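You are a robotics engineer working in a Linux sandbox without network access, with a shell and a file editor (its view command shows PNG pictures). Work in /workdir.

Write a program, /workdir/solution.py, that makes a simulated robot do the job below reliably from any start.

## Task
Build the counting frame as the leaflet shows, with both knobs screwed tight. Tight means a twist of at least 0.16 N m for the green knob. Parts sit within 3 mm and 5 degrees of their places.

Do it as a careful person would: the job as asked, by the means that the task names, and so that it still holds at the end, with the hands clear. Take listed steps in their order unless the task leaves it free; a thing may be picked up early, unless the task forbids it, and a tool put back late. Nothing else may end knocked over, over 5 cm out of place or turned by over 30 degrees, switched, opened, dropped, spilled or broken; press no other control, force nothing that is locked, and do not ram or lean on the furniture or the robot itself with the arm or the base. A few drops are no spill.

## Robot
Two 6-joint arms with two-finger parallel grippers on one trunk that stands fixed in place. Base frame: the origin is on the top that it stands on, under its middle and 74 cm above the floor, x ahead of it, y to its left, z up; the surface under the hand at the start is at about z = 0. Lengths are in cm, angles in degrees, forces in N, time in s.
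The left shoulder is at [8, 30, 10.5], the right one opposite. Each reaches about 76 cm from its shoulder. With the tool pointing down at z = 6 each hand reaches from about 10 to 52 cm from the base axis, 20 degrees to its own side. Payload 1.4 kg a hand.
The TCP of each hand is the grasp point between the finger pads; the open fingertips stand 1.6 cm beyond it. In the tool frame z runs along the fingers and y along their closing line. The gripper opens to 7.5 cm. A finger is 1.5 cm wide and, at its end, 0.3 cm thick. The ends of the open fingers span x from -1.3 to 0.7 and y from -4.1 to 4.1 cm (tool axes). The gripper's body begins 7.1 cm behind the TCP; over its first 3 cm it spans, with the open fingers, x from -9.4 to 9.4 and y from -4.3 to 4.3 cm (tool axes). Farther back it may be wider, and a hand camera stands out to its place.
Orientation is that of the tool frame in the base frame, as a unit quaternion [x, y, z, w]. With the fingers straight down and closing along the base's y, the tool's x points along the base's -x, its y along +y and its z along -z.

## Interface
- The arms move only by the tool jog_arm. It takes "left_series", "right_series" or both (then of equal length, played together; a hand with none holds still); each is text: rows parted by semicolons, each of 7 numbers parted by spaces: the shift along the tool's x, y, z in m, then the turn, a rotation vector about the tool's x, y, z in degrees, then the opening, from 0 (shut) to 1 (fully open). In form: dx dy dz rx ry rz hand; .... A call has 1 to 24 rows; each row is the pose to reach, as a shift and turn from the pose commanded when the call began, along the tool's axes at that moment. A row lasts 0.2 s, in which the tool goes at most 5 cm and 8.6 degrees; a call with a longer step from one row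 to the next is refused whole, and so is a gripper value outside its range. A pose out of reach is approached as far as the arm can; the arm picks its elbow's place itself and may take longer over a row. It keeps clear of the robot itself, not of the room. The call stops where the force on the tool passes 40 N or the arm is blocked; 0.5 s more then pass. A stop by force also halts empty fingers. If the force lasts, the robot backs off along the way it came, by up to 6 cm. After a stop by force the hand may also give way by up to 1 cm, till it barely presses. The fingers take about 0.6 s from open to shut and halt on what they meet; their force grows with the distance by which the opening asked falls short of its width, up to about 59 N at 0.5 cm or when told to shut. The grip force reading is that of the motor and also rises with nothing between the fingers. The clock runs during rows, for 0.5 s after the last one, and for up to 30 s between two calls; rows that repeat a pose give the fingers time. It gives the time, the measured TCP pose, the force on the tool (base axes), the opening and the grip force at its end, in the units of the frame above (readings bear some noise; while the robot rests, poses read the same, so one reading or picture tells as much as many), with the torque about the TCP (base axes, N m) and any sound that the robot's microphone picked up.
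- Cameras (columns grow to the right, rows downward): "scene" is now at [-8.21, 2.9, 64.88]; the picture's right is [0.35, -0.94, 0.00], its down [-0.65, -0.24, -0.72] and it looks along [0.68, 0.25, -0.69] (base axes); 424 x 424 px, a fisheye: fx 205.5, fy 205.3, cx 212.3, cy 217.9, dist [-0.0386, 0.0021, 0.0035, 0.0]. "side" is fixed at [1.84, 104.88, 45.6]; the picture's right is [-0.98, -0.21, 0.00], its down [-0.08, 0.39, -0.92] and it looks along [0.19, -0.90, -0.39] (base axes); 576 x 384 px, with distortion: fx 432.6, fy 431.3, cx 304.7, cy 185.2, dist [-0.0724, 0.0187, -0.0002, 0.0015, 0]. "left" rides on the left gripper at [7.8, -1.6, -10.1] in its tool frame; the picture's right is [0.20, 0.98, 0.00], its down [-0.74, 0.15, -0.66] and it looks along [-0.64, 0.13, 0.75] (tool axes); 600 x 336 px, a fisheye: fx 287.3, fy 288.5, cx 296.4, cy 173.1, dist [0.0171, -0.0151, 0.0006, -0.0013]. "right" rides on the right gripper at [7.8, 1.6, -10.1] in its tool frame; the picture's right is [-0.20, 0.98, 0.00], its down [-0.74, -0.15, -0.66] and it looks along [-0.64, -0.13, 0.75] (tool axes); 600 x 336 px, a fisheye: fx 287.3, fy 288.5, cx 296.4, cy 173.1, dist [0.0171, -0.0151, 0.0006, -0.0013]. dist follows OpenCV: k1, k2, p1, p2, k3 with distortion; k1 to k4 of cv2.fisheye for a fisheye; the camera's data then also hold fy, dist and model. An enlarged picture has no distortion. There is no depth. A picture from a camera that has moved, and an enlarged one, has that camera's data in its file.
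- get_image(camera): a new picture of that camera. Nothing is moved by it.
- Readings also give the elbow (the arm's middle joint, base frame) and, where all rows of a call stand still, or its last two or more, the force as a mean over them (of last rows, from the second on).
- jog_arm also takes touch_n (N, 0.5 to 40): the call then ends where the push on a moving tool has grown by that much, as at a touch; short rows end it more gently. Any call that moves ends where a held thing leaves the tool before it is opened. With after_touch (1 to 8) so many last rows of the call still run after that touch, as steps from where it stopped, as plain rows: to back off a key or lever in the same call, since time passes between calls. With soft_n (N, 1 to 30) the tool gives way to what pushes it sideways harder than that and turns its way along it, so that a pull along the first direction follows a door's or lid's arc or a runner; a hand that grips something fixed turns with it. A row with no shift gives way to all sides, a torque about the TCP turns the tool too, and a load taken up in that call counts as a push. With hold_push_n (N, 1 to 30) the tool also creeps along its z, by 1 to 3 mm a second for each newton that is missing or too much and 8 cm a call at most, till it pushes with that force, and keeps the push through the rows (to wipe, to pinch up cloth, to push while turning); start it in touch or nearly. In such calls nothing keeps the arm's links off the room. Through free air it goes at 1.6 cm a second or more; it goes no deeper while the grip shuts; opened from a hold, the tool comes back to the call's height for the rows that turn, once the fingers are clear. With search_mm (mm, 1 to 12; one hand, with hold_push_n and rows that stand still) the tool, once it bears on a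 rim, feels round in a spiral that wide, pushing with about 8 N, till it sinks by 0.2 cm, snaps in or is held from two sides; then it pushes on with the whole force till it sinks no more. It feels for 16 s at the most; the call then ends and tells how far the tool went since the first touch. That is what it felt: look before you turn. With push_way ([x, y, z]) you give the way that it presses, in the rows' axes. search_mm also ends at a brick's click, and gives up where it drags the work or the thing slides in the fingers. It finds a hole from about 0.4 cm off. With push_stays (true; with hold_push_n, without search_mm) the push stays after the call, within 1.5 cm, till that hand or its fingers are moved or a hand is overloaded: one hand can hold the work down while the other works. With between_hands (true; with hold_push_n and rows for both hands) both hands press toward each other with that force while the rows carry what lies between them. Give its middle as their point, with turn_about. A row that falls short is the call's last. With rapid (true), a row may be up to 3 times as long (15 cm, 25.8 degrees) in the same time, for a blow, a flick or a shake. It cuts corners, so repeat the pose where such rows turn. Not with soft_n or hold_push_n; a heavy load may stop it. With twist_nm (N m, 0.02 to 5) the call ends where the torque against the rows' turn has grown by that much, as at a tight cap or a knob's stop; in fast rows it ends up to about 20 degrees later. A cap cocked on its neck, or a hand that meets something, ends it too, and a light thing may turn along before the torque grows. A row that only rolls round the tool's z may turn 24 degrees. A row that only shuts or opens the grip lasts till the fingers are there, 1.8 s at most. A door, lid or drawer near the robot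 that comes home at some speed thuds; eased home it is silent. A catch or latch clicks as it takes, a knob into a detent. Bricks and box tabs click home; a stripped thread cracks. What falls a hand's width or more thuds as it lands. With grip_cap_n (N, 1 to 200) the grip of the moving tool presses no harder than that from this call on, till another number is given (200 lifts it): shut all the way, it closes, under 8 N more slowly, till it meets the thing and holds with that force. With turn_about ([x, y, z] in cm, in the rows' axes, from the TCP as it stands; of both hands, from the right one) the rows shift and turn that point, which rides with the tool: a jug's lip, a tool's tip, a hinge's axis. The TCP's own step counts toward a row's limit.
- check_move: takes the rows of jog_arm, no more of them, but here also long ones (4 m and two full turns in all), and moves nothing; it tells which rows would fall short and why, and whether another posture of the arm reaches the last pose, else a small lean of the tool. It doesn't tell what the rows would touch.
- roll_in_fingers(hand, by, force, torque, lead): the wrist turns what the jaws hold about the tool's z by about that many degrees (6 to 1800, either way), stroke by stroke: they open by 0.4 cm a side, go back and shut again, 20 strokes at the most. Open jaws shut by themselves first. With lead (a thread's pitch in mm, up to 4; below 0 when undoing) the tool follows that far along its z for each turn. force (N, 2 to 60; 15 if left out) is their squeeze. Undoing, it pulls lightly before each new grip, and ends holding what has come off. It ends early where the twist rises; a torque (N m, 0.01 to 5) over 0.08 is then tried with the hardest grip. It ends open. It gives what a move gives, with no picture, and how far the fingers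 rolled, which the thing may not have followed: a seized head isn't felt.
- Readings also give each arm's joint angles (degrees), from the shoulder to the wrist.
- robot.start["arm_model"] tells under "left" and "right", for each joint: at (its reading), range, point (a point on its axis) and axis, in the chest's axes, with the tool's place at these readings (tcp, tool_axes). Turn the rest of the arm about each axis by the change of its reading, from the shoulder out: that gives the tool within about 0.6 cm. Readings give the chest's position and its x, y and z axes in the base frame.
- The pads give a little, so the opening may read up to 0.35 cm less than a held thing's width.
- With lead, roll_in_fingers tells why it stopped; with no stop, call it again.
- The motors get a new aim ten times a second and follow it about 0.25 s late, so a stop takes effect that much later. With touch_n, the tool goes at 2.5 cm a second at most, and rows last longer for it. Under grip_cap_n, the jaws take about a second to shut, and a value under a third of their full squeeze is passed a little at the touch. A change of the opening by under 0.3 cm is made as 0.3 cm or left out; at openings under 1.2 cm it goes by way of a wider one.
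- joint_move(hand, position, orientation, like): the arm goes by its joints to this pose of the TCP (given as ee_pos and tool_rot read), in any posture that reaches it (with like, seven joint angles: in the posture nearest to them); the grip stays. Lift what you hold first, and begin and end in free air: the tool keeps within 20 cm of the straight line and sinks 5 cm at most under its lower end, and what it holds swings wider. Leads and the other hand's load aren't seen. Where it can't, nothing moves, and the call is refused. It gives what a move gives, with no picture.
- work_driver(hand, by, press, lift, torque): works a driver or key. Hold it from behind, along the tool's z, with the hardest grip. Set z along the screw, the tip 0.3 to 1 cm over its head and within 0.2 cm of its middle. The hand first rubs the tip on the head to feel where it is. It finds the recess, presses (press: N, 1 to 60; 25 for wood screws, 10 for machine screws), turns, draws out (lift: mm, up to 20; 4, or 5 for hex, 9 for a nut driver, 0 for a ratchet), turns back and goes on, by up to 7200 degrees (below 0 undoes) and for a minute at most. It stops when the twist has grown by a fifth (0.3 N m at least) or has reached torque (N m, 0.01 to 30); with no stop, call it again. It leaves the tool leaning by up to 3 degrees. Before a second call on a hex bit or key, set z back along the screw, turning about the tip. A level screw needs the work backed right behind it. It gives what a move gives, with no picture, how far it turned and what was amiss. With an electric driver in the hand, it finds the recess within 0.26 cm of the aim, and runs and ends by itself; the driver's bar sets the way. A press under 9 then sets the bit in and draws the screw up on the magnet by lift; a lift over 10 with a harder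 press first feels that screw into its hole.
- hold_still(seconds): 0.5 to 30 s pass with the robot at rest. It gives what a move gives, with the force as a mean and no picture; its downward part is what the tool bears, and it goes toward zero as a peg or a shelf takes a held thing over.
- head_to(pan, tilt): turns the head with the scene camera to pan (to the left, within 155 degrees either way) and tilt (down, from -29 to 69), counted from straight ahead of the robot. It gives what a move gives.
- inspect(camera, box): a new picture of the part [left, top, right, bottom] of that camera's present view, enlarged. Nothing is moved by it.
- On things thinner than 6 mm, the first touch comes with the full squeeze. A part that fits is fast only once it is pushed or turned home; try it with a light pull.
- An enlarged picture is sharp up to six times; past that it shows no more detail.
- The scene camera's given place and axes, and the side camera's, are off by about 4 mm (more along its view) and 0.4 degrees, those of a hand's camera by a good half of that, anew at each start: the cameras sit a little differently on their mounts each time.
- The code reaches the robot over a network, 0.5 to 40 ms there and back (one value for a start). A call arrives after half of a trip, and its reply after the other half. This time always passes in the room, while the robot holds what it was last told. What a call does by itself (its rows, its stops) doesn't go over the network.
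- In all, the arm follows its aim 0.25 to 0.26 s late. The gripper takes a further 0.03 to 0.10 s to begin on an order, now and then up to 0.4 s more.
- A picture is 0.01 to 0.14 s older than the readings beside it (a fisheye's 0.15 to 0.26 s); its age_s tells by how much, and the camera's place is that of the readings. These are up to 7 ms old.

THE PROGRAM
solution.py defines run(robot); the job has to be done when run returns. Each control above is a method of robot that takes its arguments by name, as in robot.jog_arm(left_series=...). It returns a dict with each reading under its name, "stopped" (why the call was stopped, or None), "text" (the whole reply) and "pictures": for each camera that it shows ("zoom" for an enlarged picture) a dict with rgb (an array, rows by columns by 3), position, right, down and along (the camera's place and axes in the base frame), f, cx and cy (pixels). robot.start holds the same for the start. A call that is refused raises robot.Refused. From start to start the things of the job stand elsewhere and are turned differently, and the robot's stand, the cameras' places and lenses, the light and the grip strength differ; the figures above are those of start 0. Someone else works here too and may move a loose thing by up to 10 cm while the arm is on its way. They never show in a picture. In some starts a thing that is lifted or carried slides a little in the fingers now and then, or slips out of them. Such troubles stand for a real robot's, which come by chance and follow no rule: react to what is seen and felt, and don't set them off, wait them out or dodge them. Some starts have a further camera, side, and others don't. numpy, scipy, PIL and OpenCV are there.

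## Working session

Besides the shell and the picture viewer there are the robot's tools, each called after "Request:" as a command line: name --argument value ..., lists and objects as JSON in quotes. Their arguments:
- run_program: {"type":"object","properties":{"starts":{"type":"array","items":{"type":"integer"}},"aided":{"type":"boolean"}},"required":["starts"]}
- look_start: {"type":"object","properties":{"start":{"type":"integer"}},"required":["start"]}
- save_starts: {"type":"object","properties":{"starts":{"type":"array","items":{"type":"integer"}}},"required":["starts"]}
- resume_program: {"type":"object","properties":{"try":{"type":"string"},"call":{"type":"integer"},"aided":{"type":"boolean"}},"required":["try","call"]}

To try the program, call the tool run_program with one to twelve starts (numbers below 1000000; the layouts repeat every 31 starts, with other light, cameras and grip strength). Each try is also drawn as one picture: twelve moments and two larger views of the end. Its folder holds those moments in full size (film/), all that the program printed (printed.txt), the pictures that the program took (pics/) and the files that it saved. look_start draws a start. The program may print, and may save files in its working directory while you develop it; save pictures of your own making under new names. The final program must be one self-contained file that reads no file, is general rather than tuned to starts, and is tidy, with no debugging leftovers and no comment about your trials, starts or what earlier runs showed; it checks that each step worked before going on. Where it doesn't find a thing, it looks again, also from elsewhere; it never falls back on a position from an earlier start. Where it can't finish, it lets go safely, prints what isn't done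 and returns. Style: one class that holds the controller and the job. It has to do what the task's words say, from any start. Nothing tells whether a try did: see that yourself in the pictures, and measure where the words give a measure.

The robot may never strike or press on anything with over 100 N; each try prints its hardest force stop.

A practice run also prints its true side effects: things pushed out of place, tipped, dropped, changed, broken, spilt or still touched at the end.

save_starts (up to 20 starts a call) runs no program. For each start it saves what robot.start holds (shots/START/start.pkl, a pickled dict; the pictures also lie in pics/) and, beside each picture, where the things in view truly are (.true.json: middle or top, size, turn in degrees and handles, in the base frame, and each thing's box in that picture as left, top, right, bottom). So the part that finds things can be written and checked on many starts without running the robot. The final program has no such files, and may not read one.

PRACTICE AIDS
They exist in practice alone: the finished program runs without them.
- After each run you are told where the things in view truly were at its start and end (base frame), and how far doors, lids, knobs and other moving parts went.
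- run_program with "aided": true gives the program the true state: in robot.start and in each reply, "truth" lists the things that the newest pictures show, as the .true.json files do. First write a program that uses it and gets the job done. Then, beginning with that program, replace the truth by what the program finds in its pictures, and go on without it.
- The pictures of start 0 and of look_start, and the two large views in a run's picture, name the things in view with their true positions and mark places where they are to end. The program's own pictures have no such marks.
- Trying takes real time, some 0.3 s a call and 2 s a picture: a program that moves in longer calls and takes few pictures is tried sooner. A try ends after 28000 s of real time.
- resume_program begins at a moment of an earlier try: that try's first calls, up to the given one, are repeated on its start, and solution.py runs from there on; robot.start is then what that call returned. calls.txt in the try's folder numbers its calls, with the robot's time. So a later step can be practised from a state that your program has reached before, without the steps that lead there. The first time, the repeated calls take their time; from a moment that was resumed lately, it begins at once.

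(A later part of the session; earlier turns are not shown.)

Request:
run_program --starts '[366,367,368,369,370,371,372,373,374,375,376,377]' --aided false

```text
start 366: the simulator could not run this start; take another

start 367: the program ran to its end; ended at 1633 s after 931 calls; force stops 0; side effects: none; picture: runs/056_start367/film.png
truly, at the start (base frame, cm): counting frame base middle [23.8, 10.8, 9.3], turned 133.0 degrees; wooden rod middle [37.8, -6.8, 8.5], turned -104.0 degrees; wooden rod middle [36.7, -11.2, 8.5], turned -104.0 degrees; wooden rod middle [35.6, -15.6, 8.5], turned -104.0 degrees; red wooden bead middle [26.3, 44.3, 1.8], turned -84.0 degrees; red wooden bead middle [20.7, 37.2, 1.8], turned -84.0 degrees; yellow wooden bead middle [19.3, 49.9, 1.8], turned -84.0 degrees; yellow wooden bead middle [33.4, 38.6, 1.8], turned -84.0 degrees; yellow wooden bead middle [25.6, 50.6, 1.8], turned -84.0 degrees; blue wooden bead middle [20.0, 43.6, 1.8], turned -84.0 degrees; blue wooden bead middle [27.0, 37.9, 1.8], turned -84.0 degrees; blue wooden bead middle [32.0, 51.3, 1.8], turned -84.0 degrees; blue wooden bead middle [32.7, 45.0, 1.8], turned -84.0 degrees; top rail middle [42.5, 14.9, 0.9], turned 112.0 degrees; green knob middle [36.1, -23.7, 1.2], turned -41.0 degrees; green knob middle [9.6, -15.7, 1.2], turned -108.0 degrees
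truly, at the end (base frame, cm): counting frame base middle [24.8, 11.3, 9.3], turned 131.0 degrees; wooden rod middle [21.5, 15.0, 8.7], turned -106.0 degrees; wooden rod middle [28.0, 7.5, 8.7], turned -123.0 degrees; wooden rod middle [24.8, 11.3, 8.7], turned -79.0 degrees; red wooden bead middle [28.1, 7.5, 4.1], turned -176.0 degrees; red wooden bead middle [28.0, 7.6, 6.7], turned 139.0 degrees; yellow wooden bead middle [24.7, 11.3, 6.7], turned 156.0 degrees; yellow wooden bead middle [24.7, 11.2, 9.3], turned -147.0 degrees; yellow wooden bead middle [24.7, 11.3, 4.1], turned -159.0 degrees; blue wooden bead middle [21.6, 15.0, 11.9], turned 143.0 degrees; blue wooden bead middle [21.6, 15.0, 9.3], turned -166.0 degrees; blue wooden bead middle [21.5, 15.0, 6.7], turned -176.0 degrees; blue wooden bead middle [21.5, 15.0, 4.1], turned -159.0 degrees; top rail middle [24.7, 11.3, 16.7], turned 131.0 degrees; green knob middle [18.3, 18.7, 18.7], turned 29.0 degrees; green knob middle [31.2, 3.9, 18.7], turned -51.0 degrees
The counting frame is built.

start 368: the program ran to its end; ended at 1827 s after 1014 calls; force stops 0; side effects: none; picture: runs/056_start368/film.png
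truly, at the start (base frame, cm): counting frame base middle [17.6, -9.4, 9.3], turned 9.0 degrees; wooden rod middle [37.7, -42.0, 8.5], turned -102.0 degrees; wooden rod middle [36.8, -46.4, 8.5], turned -102.0 degrees; wooden rod middle [35.8, -50.8, 8.5], turned -102.0 degrees; red wooden bead middle [27.7, 15.2, 1.8], turned -92.0 degrees; red wooden bead middle [21.0, 9.1, 1.8], turned -92.0 degrees; yellow wooden bead middle [21.6, 21.9, 1.8], turned -92.0 degrees; yellow wooden bead middle [33.8, 8.6, 1.8], turned -92.0 degrees; yellow wooden bead middle [28.0, 21.6, 1.8], turned -92.0 degrees; blue wooden bead middle [21.3, 15.5, 1.8], turned -92.0 degrees; blue wooden bead middle [27.4, 8.8, 1.8], turned -92.0 degrees; blue wooden bead middle [34.4, 21.4, 1.8], turned -92.0 degrees; blue wooden bead middle [34.1, 15.0, 1.8], turned -92.0 degrees; top rail middle [38.5, -19.5, 0.9], turned 102.0 degrees; green knob middle [15.5, -41.9, 1.2], turned -68.0 degrees; green knob middle [12.0, -49.3, 1.2], turned 89.0 degrees
truly, at the end (base frame, cm): counting frame base middle [17.3, -9.3, 9.3], turned 12.0 degrees; wooden rod middle [17.3, -9.3, 8.7], turned -30.0 degrees; wooden rod middle [22.2, -8.3, 8.7], turned -45.0 degrees; wooden rod middle [12.4, -10.3, 8.7], turned 13.0 degrees; red wooden bead middle [12.5, -10.2, 6.7], turned 152.0 degrees; red wooden bead middle [12.5, -10.2, 4.1], turned -66.0 degrees; yellow wooden bead middle [17.4, -9.3, 6.7], turned -105.0 degrees; yellow wooden bead middle [17.3, -9.3, 9.3], turned -65.0 degrees; yellow wooden bead middle [17.4, -9.3, 4.1], turned -165.0 degrees; blue wooden bead middle [22.1, -8.3, 6.7], turned -119.0 degrees; blue wooden bead middle [22.1, -8.3, 4.1], turned -103.0 degrees; blue wooden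 bead middle [22.1, -8.2, 11.9], turned -116.0 degrees; blue wooden bead middle [22.1, -8.2, 9.3], turned -99.0 degrees; top rail middle [17.3, -9.3, 16.7], turned 12.0 degrees; green knob middle [26.9, -7.3, 18.7], turned -20.0 degrees; green knob middle [7.7, -11.3, 18.7], turned -65.0 degrees
Setback: the yellow 2 has been moved.
The counting frame is built.

start 369: the program ran to its end; ended at 1798 s after 1023 calls; force stops 0; side effects: none; picture: runs/056_start369/film.png
truly, at the start (base frame, cm): counting frame base middle [14.3, 13.8, 9.3], turned 6.0 degrees; wooden rod middle [43.5, 8.6, 8.5], turned -106.0 degrees; wooden rod middle [42.3, 4.3, 8.5], turned -106.0 degrees; wooden rod middle [41.1, -0.1, 8.5], turned -106.0 degrees; red wooden bead middle [29.8, 52.9, 1.8], turned -106.0 degrees; red wooden bead middle [21.9, 48.4, 1.8], turned -106.0 degrees; yellow wooden bead middle [25.3, 60.8, 1.8], turned -106.0 degrees; yellow wooden bead middle [34.2, 45.0, 1.8], turned -106.0 degrees; yellow wooden bead middle [31.5, 59.0, 1.8], turned -106.0 degrees; blue wooden bead middle [23.6, 54.6, 1.8], turned -106.0 degrees; blue wooden bead middle [28.1, 46.7, 1.8], turned -106.0 degrees; blue wooden bead middle [37.7, 57.3, 1.8], turned -106.0 degrees; blue wooden bead middle [35.9, 51.2, 1.8], turned -106.0 degrees; top rail middle [33.3, 33.4, 0.9], turned -180.0 degrees; green knob middle [34.6, 16.3, 1.2], turned -16.0 degrees; green knob middle [46.0, 23.5, 1.2], turned 43.0 degrees
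truly, at the end (base frame, cm): counting frame base middle [17.8, 13.7, 9.3], turned 37.0 degrees; wooden rod middle [17.7, 13.7, 8.7], turned -131.0 degrees; wooden rod middle [13.8, 10.7, 8.7], turned -143.0 degrees; wooden rod middle [21.7, 16.7, 8.7], turned -101.0 degrees; red wooden bead middle [13.8, 10.7, 6.7], turned 160.0 degrees; red wooden bead middle [13.7, 10.7, 4.1], turned 143.0 degrees; yellow wooden bead middle [17.7, 13.8, 4.1], turned 159.0 degrees; yellow wooden bead middle [17.8, 13.8, 9.3], turned -154.0 degrees; yellow wooden bead middle [17.8, 13.8, 6.7], turned 176.0 degrees; blue wooden bead middle [21.7, 16.7, 4.1], turned -172.0 degrees; blue wooden bead middle [21.7, 16.7, 6.7], turned -154.0 degrees; blue wooden bead middle [21.7, 16.7, 11.9], turned 162.0 degrees; blue wooden bead middle [21.7, 16.7, 9.3], turned -161.0 degrees; top rail middle [17.7, 13.6, 16.7], turned 37.0 degrees; green knob middle [25.6, 19.6, 18.7], turned 39.0 degrees; green knob middle [9.9, 7.8, 18.7], turned -18.0 degrees
Setback: the blue 3 has been moved.
The counting frame is built.

start 370: the program ran to its end; ended at 1598 s after 889 calls; force stops 0; side effects: none; picture: runs/056_start370/film.png
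truly, at the start (base frame, cm): counting frame base middle [19.5, 8.8, 9.3], turned -112.0 degrees; wooden rod middle [44.3, -7.9, 8.5], turned -112.0 degrees; wooden rod middle [42.6, -12.1, 8.5], turned -112.0 degrees; wooden rod middle [40.9, -16.3, 8.5], turned -112.0 degrees; red wooden bead middle [32.8, 45.8, 1.8], turned -71.0 degrees; red wooden bead middle [28.7, 37.7, 1.8], turned -71.0 degrees; yellow wooden bead middle [24.7, 49.8, 1.8], turned -71.0 degrees; yellow wooden bead middle [40.9, 41.8, 1.8], turned -71.0 degrees; yellow wooden bead middle [30.7, 51.9, 1.8], turned -71.0 degrees; blue wooden bead middle [26.7, 43.8, 1.8], turned -71.0 degrees; blue wooden bead middle [34.8, 39.7, 1.8], turned -71.0 degrees; blue wooden bead middle [36.8, 53.9, 1.8], turned -71.0 degrees; blue wooden bead middle [38.8, 47.8, 1.8], turned -71.0 degrees; top rail middle [40.2, 19.9, 0.9], turned 48.0 degrees; green knob middle [50.1, -24.6, 1.2], turned 96.0 degrees; green knob middle [18.0, -19.2, 1.2], turned -30.0 degrees
truly, at the end (base frame, cm): counting frame base middle [19.8, 9.0, 9.3], turned -115.0 degrees; wooden rod middle [21.9, 13.5, 8.7], turned -87.0 degrees; wooden rod middle [17.7, 4.5, 8.7], turned -79.0 degrees; wooden rod middle [19.8, 9.0, 8.7], turned -82.0 degrees; red wooden bead middle [21.9, 13.5, 6.7], turned -118.0 degrees; red wooden bead middle [21.9, 13.4, 4.1], turned -148.0 degrees; yellow wooden bead middle [19.7, 9.1, 4.1], turned 172.0 degrees; yellow wooden bead middle [19.8, 9.1, 9.3], turned -149.0 degrees; yellow wooden bead middle [19.8, 9.1, 6.7], turned -150.0 degrees; blue wooden bead middle [17.7, 4.5, 6.7], turned 167.0 degrees; blue wooden bead middle [17.7, 4.5, 4.1], turned -163.0 degrees; blue wooden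 bead middle [17.7, 4.5, 11.9], turned 167.0 degrees; blue wooden bead middle [17.7, 4.5, 9.3], turned 167.0 degrees; top rail middle [19.8, 9.0, 16.7], turned 65.0 degrees; green knob middle [15.7, 0.1, 18.7], turned 167.0 degrees; green knob middle [23.9, 17.9, 18.7], turned 15.0 degrees
Setback: the yellow 3 is not where it was.
The counting frame is built.

start 371: the program ran to its end; ended at 1623 s after 885 calls; force stops 0; side effects: none; picture: runs/056_start371/film.png
truly, at the start (base frame, cm): counting frame base middle [29.2, -3.1, 9.3], turned 81.0 degrees; wooden rod middle [42.4, -16.0, 8.5], turned -69.0 degrees; wooden rod middle [44.0, -20.1, 8.5], turned -68.0 degrees; wooden rod middle [46.2, -23.9, 8.5], turned -73.0 degrees; red wooden bead middle [34.3, 30.5, 1.8], turned -112.0 degrees; red wooden bead middle [26.0, 26.9, 1.8], turned -112.0 degrees; yellow wooden bead middle [30.7, 38.8, 1.8], turned -112.0 degrees; yellow wooden bead middle [37.8, 22.1, 1.8], turned -112.0 degrees; yellow wooden bead middle [36.7, 36.4, 1.8], turned -112.0 degrees; blue wooden bead middle [28.4, 32.9, 1.8], turned -112.0 degrees; blue wooden bead middle [31.9, 24.5, 1.8], turned -112.0 degrees; blue wooden bead middle [42.6, 34.0, 1.8], turned -112.0 degrees; blue wooden bead middle [40.2, 28.1, 1.8], turned -112.0 degrees; top rail middle [10.9, -0.4, 0.9], turned 91.0 degrees; green knob middle [21.9, -21.1, 1.2], turned 16.0 degrees; green knob middle [43.6, -4.7, 1.2], turned 57.0 degrees
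truly, at the end (base frame, cm): counting frame base middle [29.3, -2.9, 9.3], turned 79.0 degrees; wooden rod middle [30.3, 2.0, 8.7], turned -23.0 degrees; wooden rod middle [28.3, -7.8, 8.7], turned -19.0 degrees; wooden rod middle [29.3, -2.9, 8.7], turned -24.0 degrees; red wooden bead middle [28.4, -7.8, 4.1], turned -159.0 degrees; red wooden bead middle [28.3, -7.8, 6.7], turned 155.0 degrees; yellow wooden bead middle [29.3, -3.0, 9.3], turned 141.0 degrees; yellow wooden bead middle [29.3, -2.9, 6.7], turned -163.0 degrees; yellow wooden bead middle [29.3, -3.0, 4.1], turned -172.0 degrees; blue wooden bead middle [30.3, 2.0, 6.7], turned -30.0 degrees; blue wooden bead middle [30.3, 1.9, 4.1], turned -168.0 degrees; blue wooden bead middle [30.3, 1.9, 11.9], turned -172.0 degrees; blue wooden bead middle [30.3, 1.9, 9.3], turned -173.0 degrees; top rail middle [29.3, -2.9, 16.7], turned 79.0 degrees; green knob middle [31.2, 6.7, 18.7], turned 55.0 degrees; green knob middle [27.4, -12.5, 18.7], turned 60.0 degrees
The counting frame is built.

start 372: the program ran to its end; ended at 1521 s after 844 calls; force stops 0; side effects: none; picture: runs/056_start372/film.png
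truly, at the start (base frame, cm): counting frame base middle [20.0, -1.2, 9.3], turned 74.0 degrees; wooden rod middle [36.1, 1.7, 8.5], turned -99.0 degrees; wooden rod middle [35.4, -2.8, 8.5], turned -99.0 degrees; wooden rod middle [34.8, -7.2, 8.5], turned -99.0 degrees; red wooden bead middle [24.2, 50.7, 1.8], turned -105.0 degrees; red wooden bead middle [16.4, 46.1, 1.8], turned -105.0 degrees; yellow wooden bead middle [19.7, 58.5, 1.8], turned -105.0 degrees; yellow wooden bead middle [28.8, 42.9, 1.8], turned -105.0 degrees; yellow wooden bead middle [25.9, 56.9, 1.8], turned -105.0 degrees; blue wooden bead middle [18.1, 52.3, 1.8], turned -105.0 degrees; blue wooden bead middle [22.6, 44.5, 1.8], turned -105.0 degrees; blue wooden bead middle [32.1, 55.2, 1.8], turned -105.0 degrees; blue wooden bead middle [30.4, 49.0, 1.8], turned -105.0 degrees; top rail middle [37.8, 20.9, 0.9], turned -75.0 degrees; green knob middle [16.0, 20.3, 1.2], turned 100.0 degrees; green knob middle [37.0, -17.0, 1.2], turned 162.0 degrees
truly, at the end (base frame, cm): counting frame base middle [19.9, -1.0, 9.3], turned 73.0 degrees; wooden rod middle [19.9, -1.0, 8.7], turned -146.0 degrees; wooden rod middle [18.4, -5.8, 8.7], turned -96.0 degrees; wooden rod middle [21.3, 3.8, 8.7], turned -71.0 degrees; red wooden bead middle [18.4, -5.8, 4.1], turned 147.0 degrees; red wooden bead middle [18.4, -5.8, 6.7], turned 90.0 degrees; yellow wooden bead middle [19.9, -1.0, 6.7], turned 131.0 degrees; yellow wooden bead middle [19.9, -1.0, 4.1], turned 164.0 degrees; yellow wooden bead middle [19.9, -1.0, 9.3], turned 156.0 degrees; blue wooden bead middle [21.4, 3.8, 4.1], turned 104.0 degrees; blue wooden bead middle [21.4, 3.8, 11.9], turned 104.0 degrees; blue wooden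 bead middle [21.4, 3.7, 9.3], turned 140.0 degrees; blue wooden bead middle [21.4, 3.7, 6.7], turned 140.0 degrees; top rail middle [19.9, -1.0, 16.7], turned -107.0 degrees; green knob middle [22.8, 8.4, 18.7], turned 84.0 degrees; green knob middle [17.0, -10.3, 18.7], turned -159.0 degrees
The counting frame is built.

start 373: the program ran to its end; ended at 1844 s after 1040 calls; force stops 0; side effects: none; picture: runs/056_start373/film.png
truly, at the start (base frame, cm): counting frame base middle [17.5, 23.6, 9.3], turned -86.0 degrees; wooden rod middle [31.4, 0.6, 8.5], turned -74.0 degrees; wooden rod middle [32.7, -3.7, 8.5], turned -74.0 degrees; wooden rod middle [33.9, -8.0, 8.5], turned -74.0 degrees; red wooden bead middle [30.5, 50.5, 1.8], turned -85.0 degrees; red wooden bead middle [24.7, 43.5, 1.8], turned -85.0 degrees; yellow wooden bead middle [23.6, 56.3, 1.8], turned -85.0 degrees; yellow wooden bead middle [37.5, 44.7, 1.8], turned -85.0 degrees; yellow wooden bead middle [29.9, 56.9, 1.8], turned -85.0 degrees; blue wooden bead middle [24.2, 49.9, 1.8], turned -85.0 degrees; blue wooden bead middle [31.1, 44.1, 1.8], turned -85.0 degrees; blue wooden bead middle [36.3, 57.5, 1.8], turned -85.0 degrees; blue wooden bead middle [36.9, 51.1, 1.8], turned -85.0 degrees; top rail middle [28.5, 23.9, 0.9], turned 89.0 degrees; green knob middle [52.2, -11.1, 1.2], turned 126.0 degrees; green knob middle [36.6, 9.9, 1.2], turned -61.0 degrees
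truly, at the end (base frame, cm): counting frame base middle [14.8, 11.8, 9.3], turned -119.0 degrees; wooden rod middle [12.4, 7.4, 8.7], turned -60.0 degrees; wooden rod middle [17.2, 16.2, 8.7], turned -40.0 degrees; wooden rod middle [14.8, 11.8, 8.7], turned -43.0 degrees; red wooden bead middle [17.2, 16.2, 6.7], turned -161.0 degrees; red wooden bead middle [17.2, 16.2, 4.1], turned -175.0 degrees; yellow wooden bead middle [14.8, 11.8, 6.7], turned 140.0 degrees; yellow wooden bead middle [14.8, 11.7, 4.1], turned -178.0 degrees; yellow wooden bead middle [14.8, 11.8, 9.3], turned 153.0 degrees; blue wooden bead middle [12.4, 7.4, 4.1], turned 154.0 degrees; blue wooden bead middle [12.4, 7.4, 6.7], turned 175.0 degrees; blue wooden bead middle [12.4, 7.3, 11.9], turned 138.0 degrees; blue wooden bead middle [12.5, 7.4, 9.3], turned 170.0 degrees; top rail middle [14.7, 11.8, 16.7], turned 61.0 degrees; green knob middle [19.5, 20.4, 18.7], turned 179.0 degrees; green knob middle [10.1, 3.2, 18.7], turned -104.0 degrees
Setback: the rod 3 is not seen in its place.
The counting frame is built.

start 374: the program ran to its end; ended at 1536 s after 878 calls; force stops 0; side effects: none; picture: runs/056_start374/film.png
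truly, at the start (base frame, cm): counting frame base middle [29.1, 1.7, 9.3], turned -72.0 degrees; wooden rod middle [46.7, -17.0, 8.5], turned -105.0 degrees; wooden rod middle [46.5, -21.5, 8.5], turned -105.0 degrees; wooden rod middle [45.2, -25.5, 8.5], turned -102.0 degrees; red wooden bead middle [26.9, 36.7, 1.8], turned -86.0 degrees; red wooden bead middle [21.0, 29.8, 1.8], turned -86.0 degrees; yellow wooden bead middle [20.1, 42.6, 1.8], turned -86.0 degrees; yellow wooden bead middle [33.8, 30.7, 1.8], turned -86.0 degrees; yellow wooden bead middle [26.5, 43.0, 1.8], turned -86.0 degrees; blue wooden bead middle [20.6, 36.2, 1.8], turned -86.0 degrees; blue wooden bead middle [27.4, 30.3, 1.8], turned -86.0 degrees; blue wooden bead middle [32.9, 43.5, 1.8], turned -86.0 degrees; blue wooden bead middle [33.3, 37.1, 1.8], turned -86.0 degrees; top rail middle [42.1, 4.3, 0.9], turned -98.0 degrees; green knob middle [35.6, -14.5, 1.2], turned 60.0 degrees; green knob middle [30.6, -34.1, 1.2], turned 83.0 degrees
truly, at the end (base frame, cm): counting frame base middle [28.6, 2.1, 9.3], turned -77.0 degrees; wooden rod middle [28.6, 2.1, 8.7], turned -73.0 degrees; wooden rod middle [27.4, 6.9, 8.7], turned -26.0 degrees; wooden rod middle [29.8, -2.8, 8.7], turned -89.0 degrees; red wooden bead middle [27.5, 6.9, 4.1], turned 162.0 degrees; red wooden bead middle [27.4, 6.9, 6.7], turned 179.0 degrees; yellow wooden bead middle [28.5, 2.1, 9.3], turned 132.0 degrees; yellow wooden bead middle [28.6, 2.1, 4.1], turned -166.0 degrees; yellow wooden bead middle [28.6, 2.1, 6.7], turned 158.0 degrees; blue wooden bead middle [29.7, -2.7, 11.9], turned 150.0 degrees; blue wooden bead middle [29.7, -2.7, 9.3], turned -179.0 degrees; blue wooden bead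 middle [29.7, -2.7, 6.7], turned -179.0 degrees; blue wooden bead middle [29.7, -2.7, 4.1], turned -169.0 degrees; top rail middle [28.6, 2.1, 16.7], turned -77.0 degrees; green knob middle [30.9, -7.5, 18.7], turned 94.0 degrees; green knob middle [26.3, 11.6, 18.7], turned 167.0 degrees
Setback: the rod 3 has been moved.
The counting frame is built.

start 375: the program ran to its end; ended at 1701 s after 917 calls; force stops 0; side effects: none; picture: runs/056_start375/film.png
truly, at the start (base frame, cm): counting frame base middle [29.0, -3.1, 9.3], turned -96.0 degrees; wooden rod middle [34.9, -23.3, 8.5], turned -111.0 degrees; wooden rod middle [33.2, -27.5, 8.5], turned -111.0 degrees; wooden rod middle [31.6, -31.7, 8.5], turned -111.0 degrees; red wooden bead middle [32.4, 29.9, 1.8], turned -107.0 degrees; red wooden bead middle [24.5, 25.6, 1.8], turned -107.0 degrees; yellow wooden bead middle [28.2, 37.8, 1.8], turned -107.0 degrees; yellow wooden bead middle [36.7, 21.9, 1.8], turned -107.0 degrees; yellow wooden bead middle [34.3, 36.0, 1.8], turned -107.0 degrees; blue wooden bead middle [26.3, 31.7, 1.8], turned -107.0 degrees; blue wooden bead middle [30.6, 23.7, 1.8], turned -107.0 degrees; blue wooden bead middle [40.4, 34.1, 1.8], turned -107.0 degrees; blue wooden bead middle [38.6, 28.0, 1.8], turned -107.0 degrees; top rail middle [41.5, -2.8, 0.9], turned -88.0 degrees; green knob middle [10.9, -14.1, 1.2], turned 178.0 degrees; green knob middle [45.0, -36.3, 1.2], turned 166.0 degrees
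truly, at the end (base frame, cm): counting frame base middle [29.3, -2.9, 9.3], turned -96.0 degrees; wooden rod middle [28.8, -7.8, 8.7], turned -56.0 degrees; wooden rod middle [29.3, -2.9, 8.7], turned -28.0 degrees; wooden rod middle [29.8, 2.1, 8.7], turned -41.0 degrees; red wooden bead middle [29.8, 2.1, 4.1], turned 179.0 degrees; red wooden bead middle [29.8, 2.2, 6.7], turned -105.0 degrees; yellow wooden bead middle [29.4, -2.8, 9.3], turned 151.0 degrees; yellow wooden bead middle [29.4, -2.8, 6.7], turned -166.0 degrees; yellow wooden bead middle [29.4, -2.8, 4.1], turned -166.0 degrees; blue wooden bead middle [28.9, -7.8, 11.9], turned 164.0 degrees; blue wooden bead middle [28.8, -7.8, 4.1], turned -167.0 degrees; blue wooden bead middle [28.9, -7.8, 9.3], turned -167.0 degrees; blue wooden bead middle [28.9, -7.8, 6.7], turned -167.0 degrees; top rail middle [29.3, -2.8, 16.7], turned -96.0 degrees; green knob middle [30.3, 6.9, 18.7], turned -119.0 degrees; green knob middle [28.3, -12.6, 18.7], turned -140.0 degrees
The counting frame is built.

start 376: the program ran to its end; ended at 1812 s after 1036 calls; force stops 0; side effects: none; picture: runs/056_start376/film.png
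truly, at the start (base frame, cm): counting frame base middle [22.4, 23.7, 9.3], turned -68.0 degrees; wooden rod middle [27.9, -3.4, 8.5], turned -91.0 degrees; wooden rod middle [27.8, -7.9, 8.5], turned -91.0 degrees; wooden rod middle [27.8, -12.4, 8.5], turned -91.0 degrees; red wooden bead middle [35.0, 53.8, 1.8], turned -112.0 degrees; red wooden bead middle [26.6, 50.3, 1.8], turned -112.0 degrees; yellow wooden bead middle [31.5, 62.2, 1.8], turned -112.0 degrees; yellow wooden bead middle [38.4, 45.5, 1.8], turned -112.0 degrees; yellow wooden bead middle [37.4, 59.7, 1.8], turned -112.0 degrees; blue wooden bead middle [29.0, 56.3, 1.8], turned -112.0 degrees; blue wooden bead middle [32.5, 47.9, 1.8], turned -112.0 degrees; blue wooden bead middle [43.3, 57.3, 1.8], turned -112.0 degrees; blue wooden bead middle [40.9, 51.4, 1.8], turned -112.0 degrees; top rail middle [37.2, 24.8, 0.9], turned -89.0 degrees; green knob middle [47.0, -4.5, 1.2], turned -169.0 degrees; green knob middle [18.0, 6.2, 1.2], turned -38.0 degrees
truly, at the end (base frame, cm): counting frame base middle [21.2, 22.7, 9.3], turned -94.0 degrees; wooden rod middle [20.9, 17.7, 8.7], turned -106.0 degrees; wooden rod middle [21.2, 22.7, 8.7], turned -15.0 degrees; wooden rod middle [21.6, 27.7, 8.7], turned -16.0 degrees; red wooden bead middle [21.7, 27.6, 6.7], turned -156.0 degrees; red wooden bead middle [21.7, 27.6, 4.1], turned -156.0 degrees; yellow wooden bead middle [21.3, 22.7, 6.7], turned 149.0 degrees; yellow wooden bead middle [21.3, 22.7, 4.1], turned 171.0 degrees; yellow wooden bead middle [21.3, 22.7, 9.3], turned -175.0 degrees; blue wooden bead middle [21.0, 17.7, 6.7], turned 145.0 degrees; blue wooden bead middle [20.9, 17.7, 4.1], turned 161.0 degrees; blue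 wooden bead middle [21.0, 17.7, 11.9], turned 157.0 degrees; blue wooden bead middle [21.0, 17.7, 9.3], turned 145.0 degrees; top rail middle [21.2, 22.7, 16.7], turned -94.0 degrees; green knob middle [21.9, 32.5, 18.7], turned -141.0 degrees; green knob middle [20.5, 12.9, 18.7], turned -29.0 degrees
The counting frame is built.

start 377: the program ran to its end; ended at 1766 s after 1038 calls; force stops 0; side effects: none; picture: runs/056_start377/film.png
truly, at the start (base frame, cm): counting frame base middle [14.8, -9.9, 9.3], turned -68.0 degrees; wooden rod middle [32.4, -28.1, 8.5], turned -120.0 degrees; wooden rod middle [30.2, -32.4, 8.5], turned -120.0 degrees; wooden rod middle [27.9, -35.9, 8.5], turned -120.0 degrees; red wooden bead middle [33.9, 24.5, 1.8], turned -54.0 degrees; red wooden bead middle [32.5, 15.5, 1.8], turned -54.0 degrees; yellow wooden bead middle [24.9, 25.9, 1.8], turned -54.0 degrees; yellow wooden bead middle [42.8, 23.1, 1.8], turned -54.0 degrees; yellow wooden bead middle [30.1, 29.7, 1.8], turned -54.0 degrees; blue wooden bead middle [28.7, 20.7, 1.8], turned -54.0 degrees; blue wooden bead middle [37.6, 19.3, 1.8], turned -54.0 degrees; blue wooden bead middle [35.3, 33.4, 1.8], turned -54.0 degrees; blue wooden bead middle [39.1, 28.2, 1.8], turned -54.0 degrees; top rail middle [38.1, -10.5, 0.9], turned 82.0 degrees; green knob middle [35.7, -47.1, 1.2], turned -128.0 degrees; green knob middle [18.7, -40.9, 1.2], turned 157.0 degrees
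truly, at the end (base frame, cm): counting frame base middle [14.8, -10.0, 9.3], turned -71.0 degrees; wooden rod middle [16.4, -14.8, 8.7], turned -39.0 degrees; wooden rod middle [14.8, -10.0, 8.7], turned -29.0 degrees; wooden rod middle [13.3, -5.3, 8.7], turned 5.0 degrees; red wooden bead middle [13.2, -5.4, 6.7], turned -117.0 degrees; red wooden bead middle [13.3, -5.3, 4.1], turned -58.0 degrees; yellow wooden bead middle [14.9, -10.1, 9.3], turned -152.0 degrees; yellow wooden bead middle [14.9, -10.1, 6.7], turned -116.0 degrees; yellow wooden bead middle [14.8, -10.1, 4.1], turned -148.0 degrees; blue wooden bead middle [16.4, -14.8, 6.7], turned -133.0 degrees; blue wooden bead middle [16.4, -14.8, 4.1], turned -116.0 degrees; blue wooden bead middle [16.5, -14.7, 9.3], turned -117.0 degrees; blue wooden bead middle [16.5, -14.7, 11.9], turned -132.0 degrees; top rail middle [14.9, -10.0, 16.7], turned 109.0 degrees; green knob middle [11.7, -0.7, 18.7], turned -14.0 degrees; green knob middle [18.0, -19.3, 18.7], turned 164.0 degrees
The counting frame is built.
```

View /workdir/runs/056_start373/film.png

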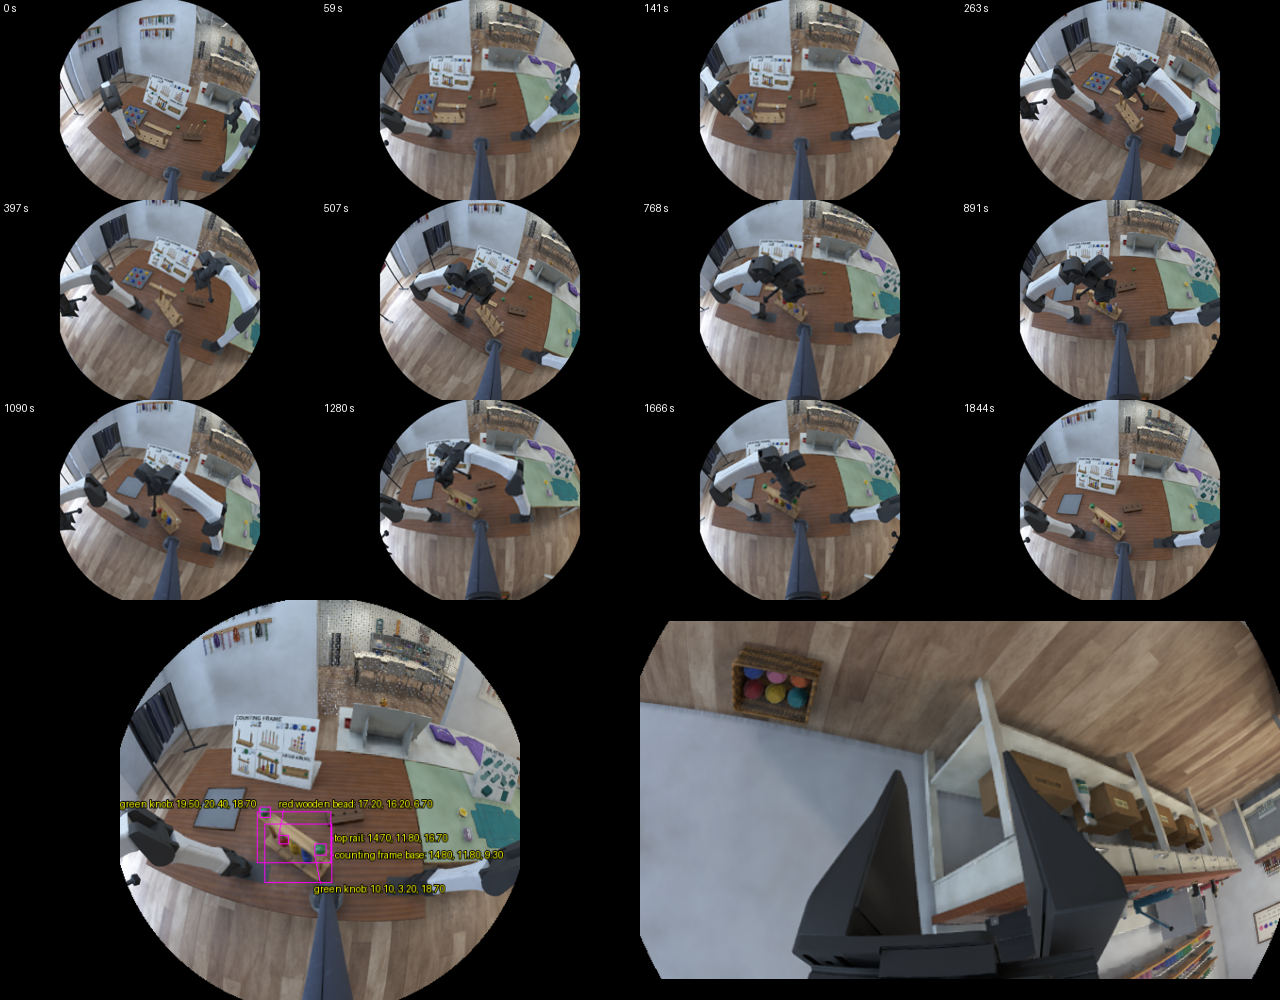

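View /workdir/runs/056_start369/film.png

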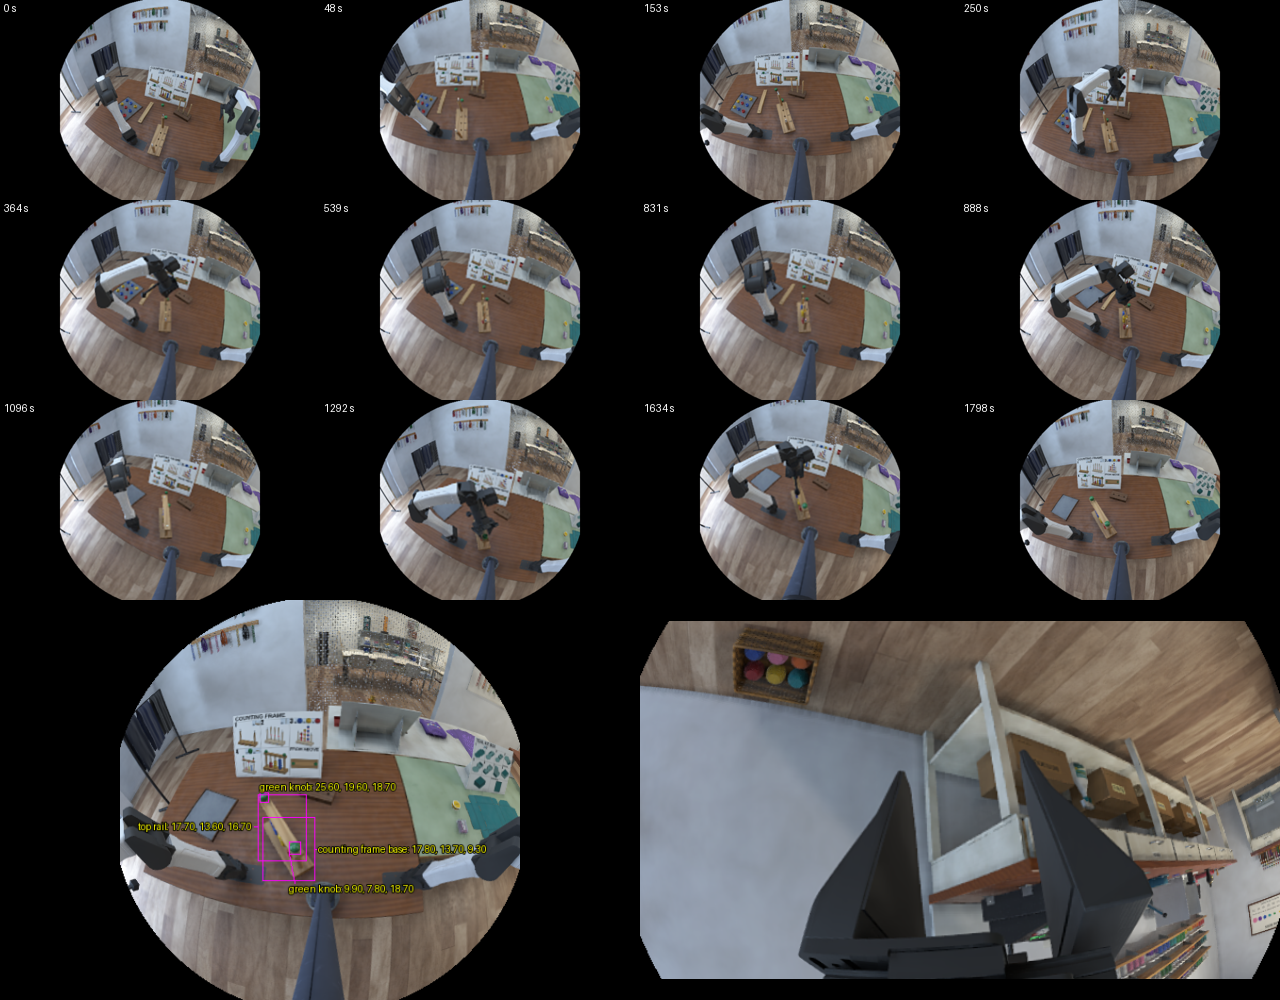

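```bash
cd /workdir && ls runs/056_start373 && ls runs/056_start373/film && for s in 373 369; do echo == $s; cat runs/056_start$s/printed.txt; done; head -c 1500 runs/056_start373/calls.txt; grep -nE "    def " solution.py | sed -n '/shift\|base\|reach/p'
```

```text
calls.txt
film
film.png
pics
printed.txt
solution.py
00_0s.png
01_59s.png
02_141s.png
03_263s.png
04_397s.png
05_507s.png
06_768s.png
07_891s.png
08_1090s.png
09_1280s.png
10_1666s.png
11_1844s.png
== 373
Setback: the rod 3 is not seen in its place.
The counting frame is built.
== 369
Setback: the blue 3 has been moved.
The counting frame is built.
1 0.1 s get_image
2 2.1 s jog_arm
3 3.6 s jog_arm
4 3.6 s get_image
5 9.0 s jog_arm
6 10.2 s jog_arm
7 10.2 s get_image
8 10.9 s get_image
9 12.4 s jog_arm
10 14.0 s jog_arm
11 14.0 s get_image
12 19.5 s jog_arm
13 22.2 s jog_arm
14 22.2 s get_image
15 24.5 s head_to
16 25.5 s hold_still
17 25.6 s get_image
18 25.6 s get_image
19 25.7 s inspect
20 25.7 s inspect
21 25.8 s inspect
22 25.8 s inspect
23 25.9 s inspect
24 25.9 s inspect
25 28.0 s inspect
26 38.9 s jog_arm
27 42.9 s jog_arm
28 42.9 s get_image
29 48.9 s jog_arm
30 52.9 s jog_arm
31 59.1 s jog_arm
32 64.4 s jog_arm
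33 66.6 s jog_arm
34 66.6 s get_image
35 72.5 s jog_arm
36 77.8 s jog_arm
37 80.0 s jog_arm
38 86.1 s jog_arm
39 91.0 s jog_arm
40 91.0 s get_image
41 91.5 s get_image
42 97.4 s jog_arm
43 102.4 s jog_arm
44 108.5 s jog_arm
45 113.2 s jog_arm
46 113.2 s get_image
47 113.7 s get_image
48 119.5 s jog_arm
49 124.1 s jog_arm
50 130.2 s jog_arm
51 134.7 s jog_arm
52 134.7 s get_image
53 135.2 s get_image
54 141.2 s jog_arm
55 145.7 s jog_arm
56 181.1 s jog_arm
57 184.8 s jog_arm
58 184.8 s get_image
59 187.2 s jog_arm
60 187.2 s get_image
61 189.6 s jog_arm
62 190.5 s jog_arm
63 195.8 s jog_arm
64 197.0 s jog_arm
65 198.5 s jog_arm
66 200.3 s jog_arm
67 201.8 s jog_arm
68 207.4 s jog_arm
69 212.8 s jog_arm
70 213.5 s jog_arm
71 213.5 s get_image
72 213.6 s inspect
73 213.6 s inspect
74 213.7 s inspect
75 213.7 s inspect
76 213.7 s inspect
77 213.8 s inspect
78 215.5 s inspect
79 231.7 s jog_arm
80 236.4 s jog414:    def put_on_base(self, name, kind, x, z):
866:    def find_edges(self, view, edge, pixels, normals, reach, size):
870:        def line(shift):
1565:    def find_base(self, chart):
1671:    def read_base(self, view, support):
1710:    def on_base(self, x, z):
1963:    def shift_base(self, handle, frames, hand, grip):
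```

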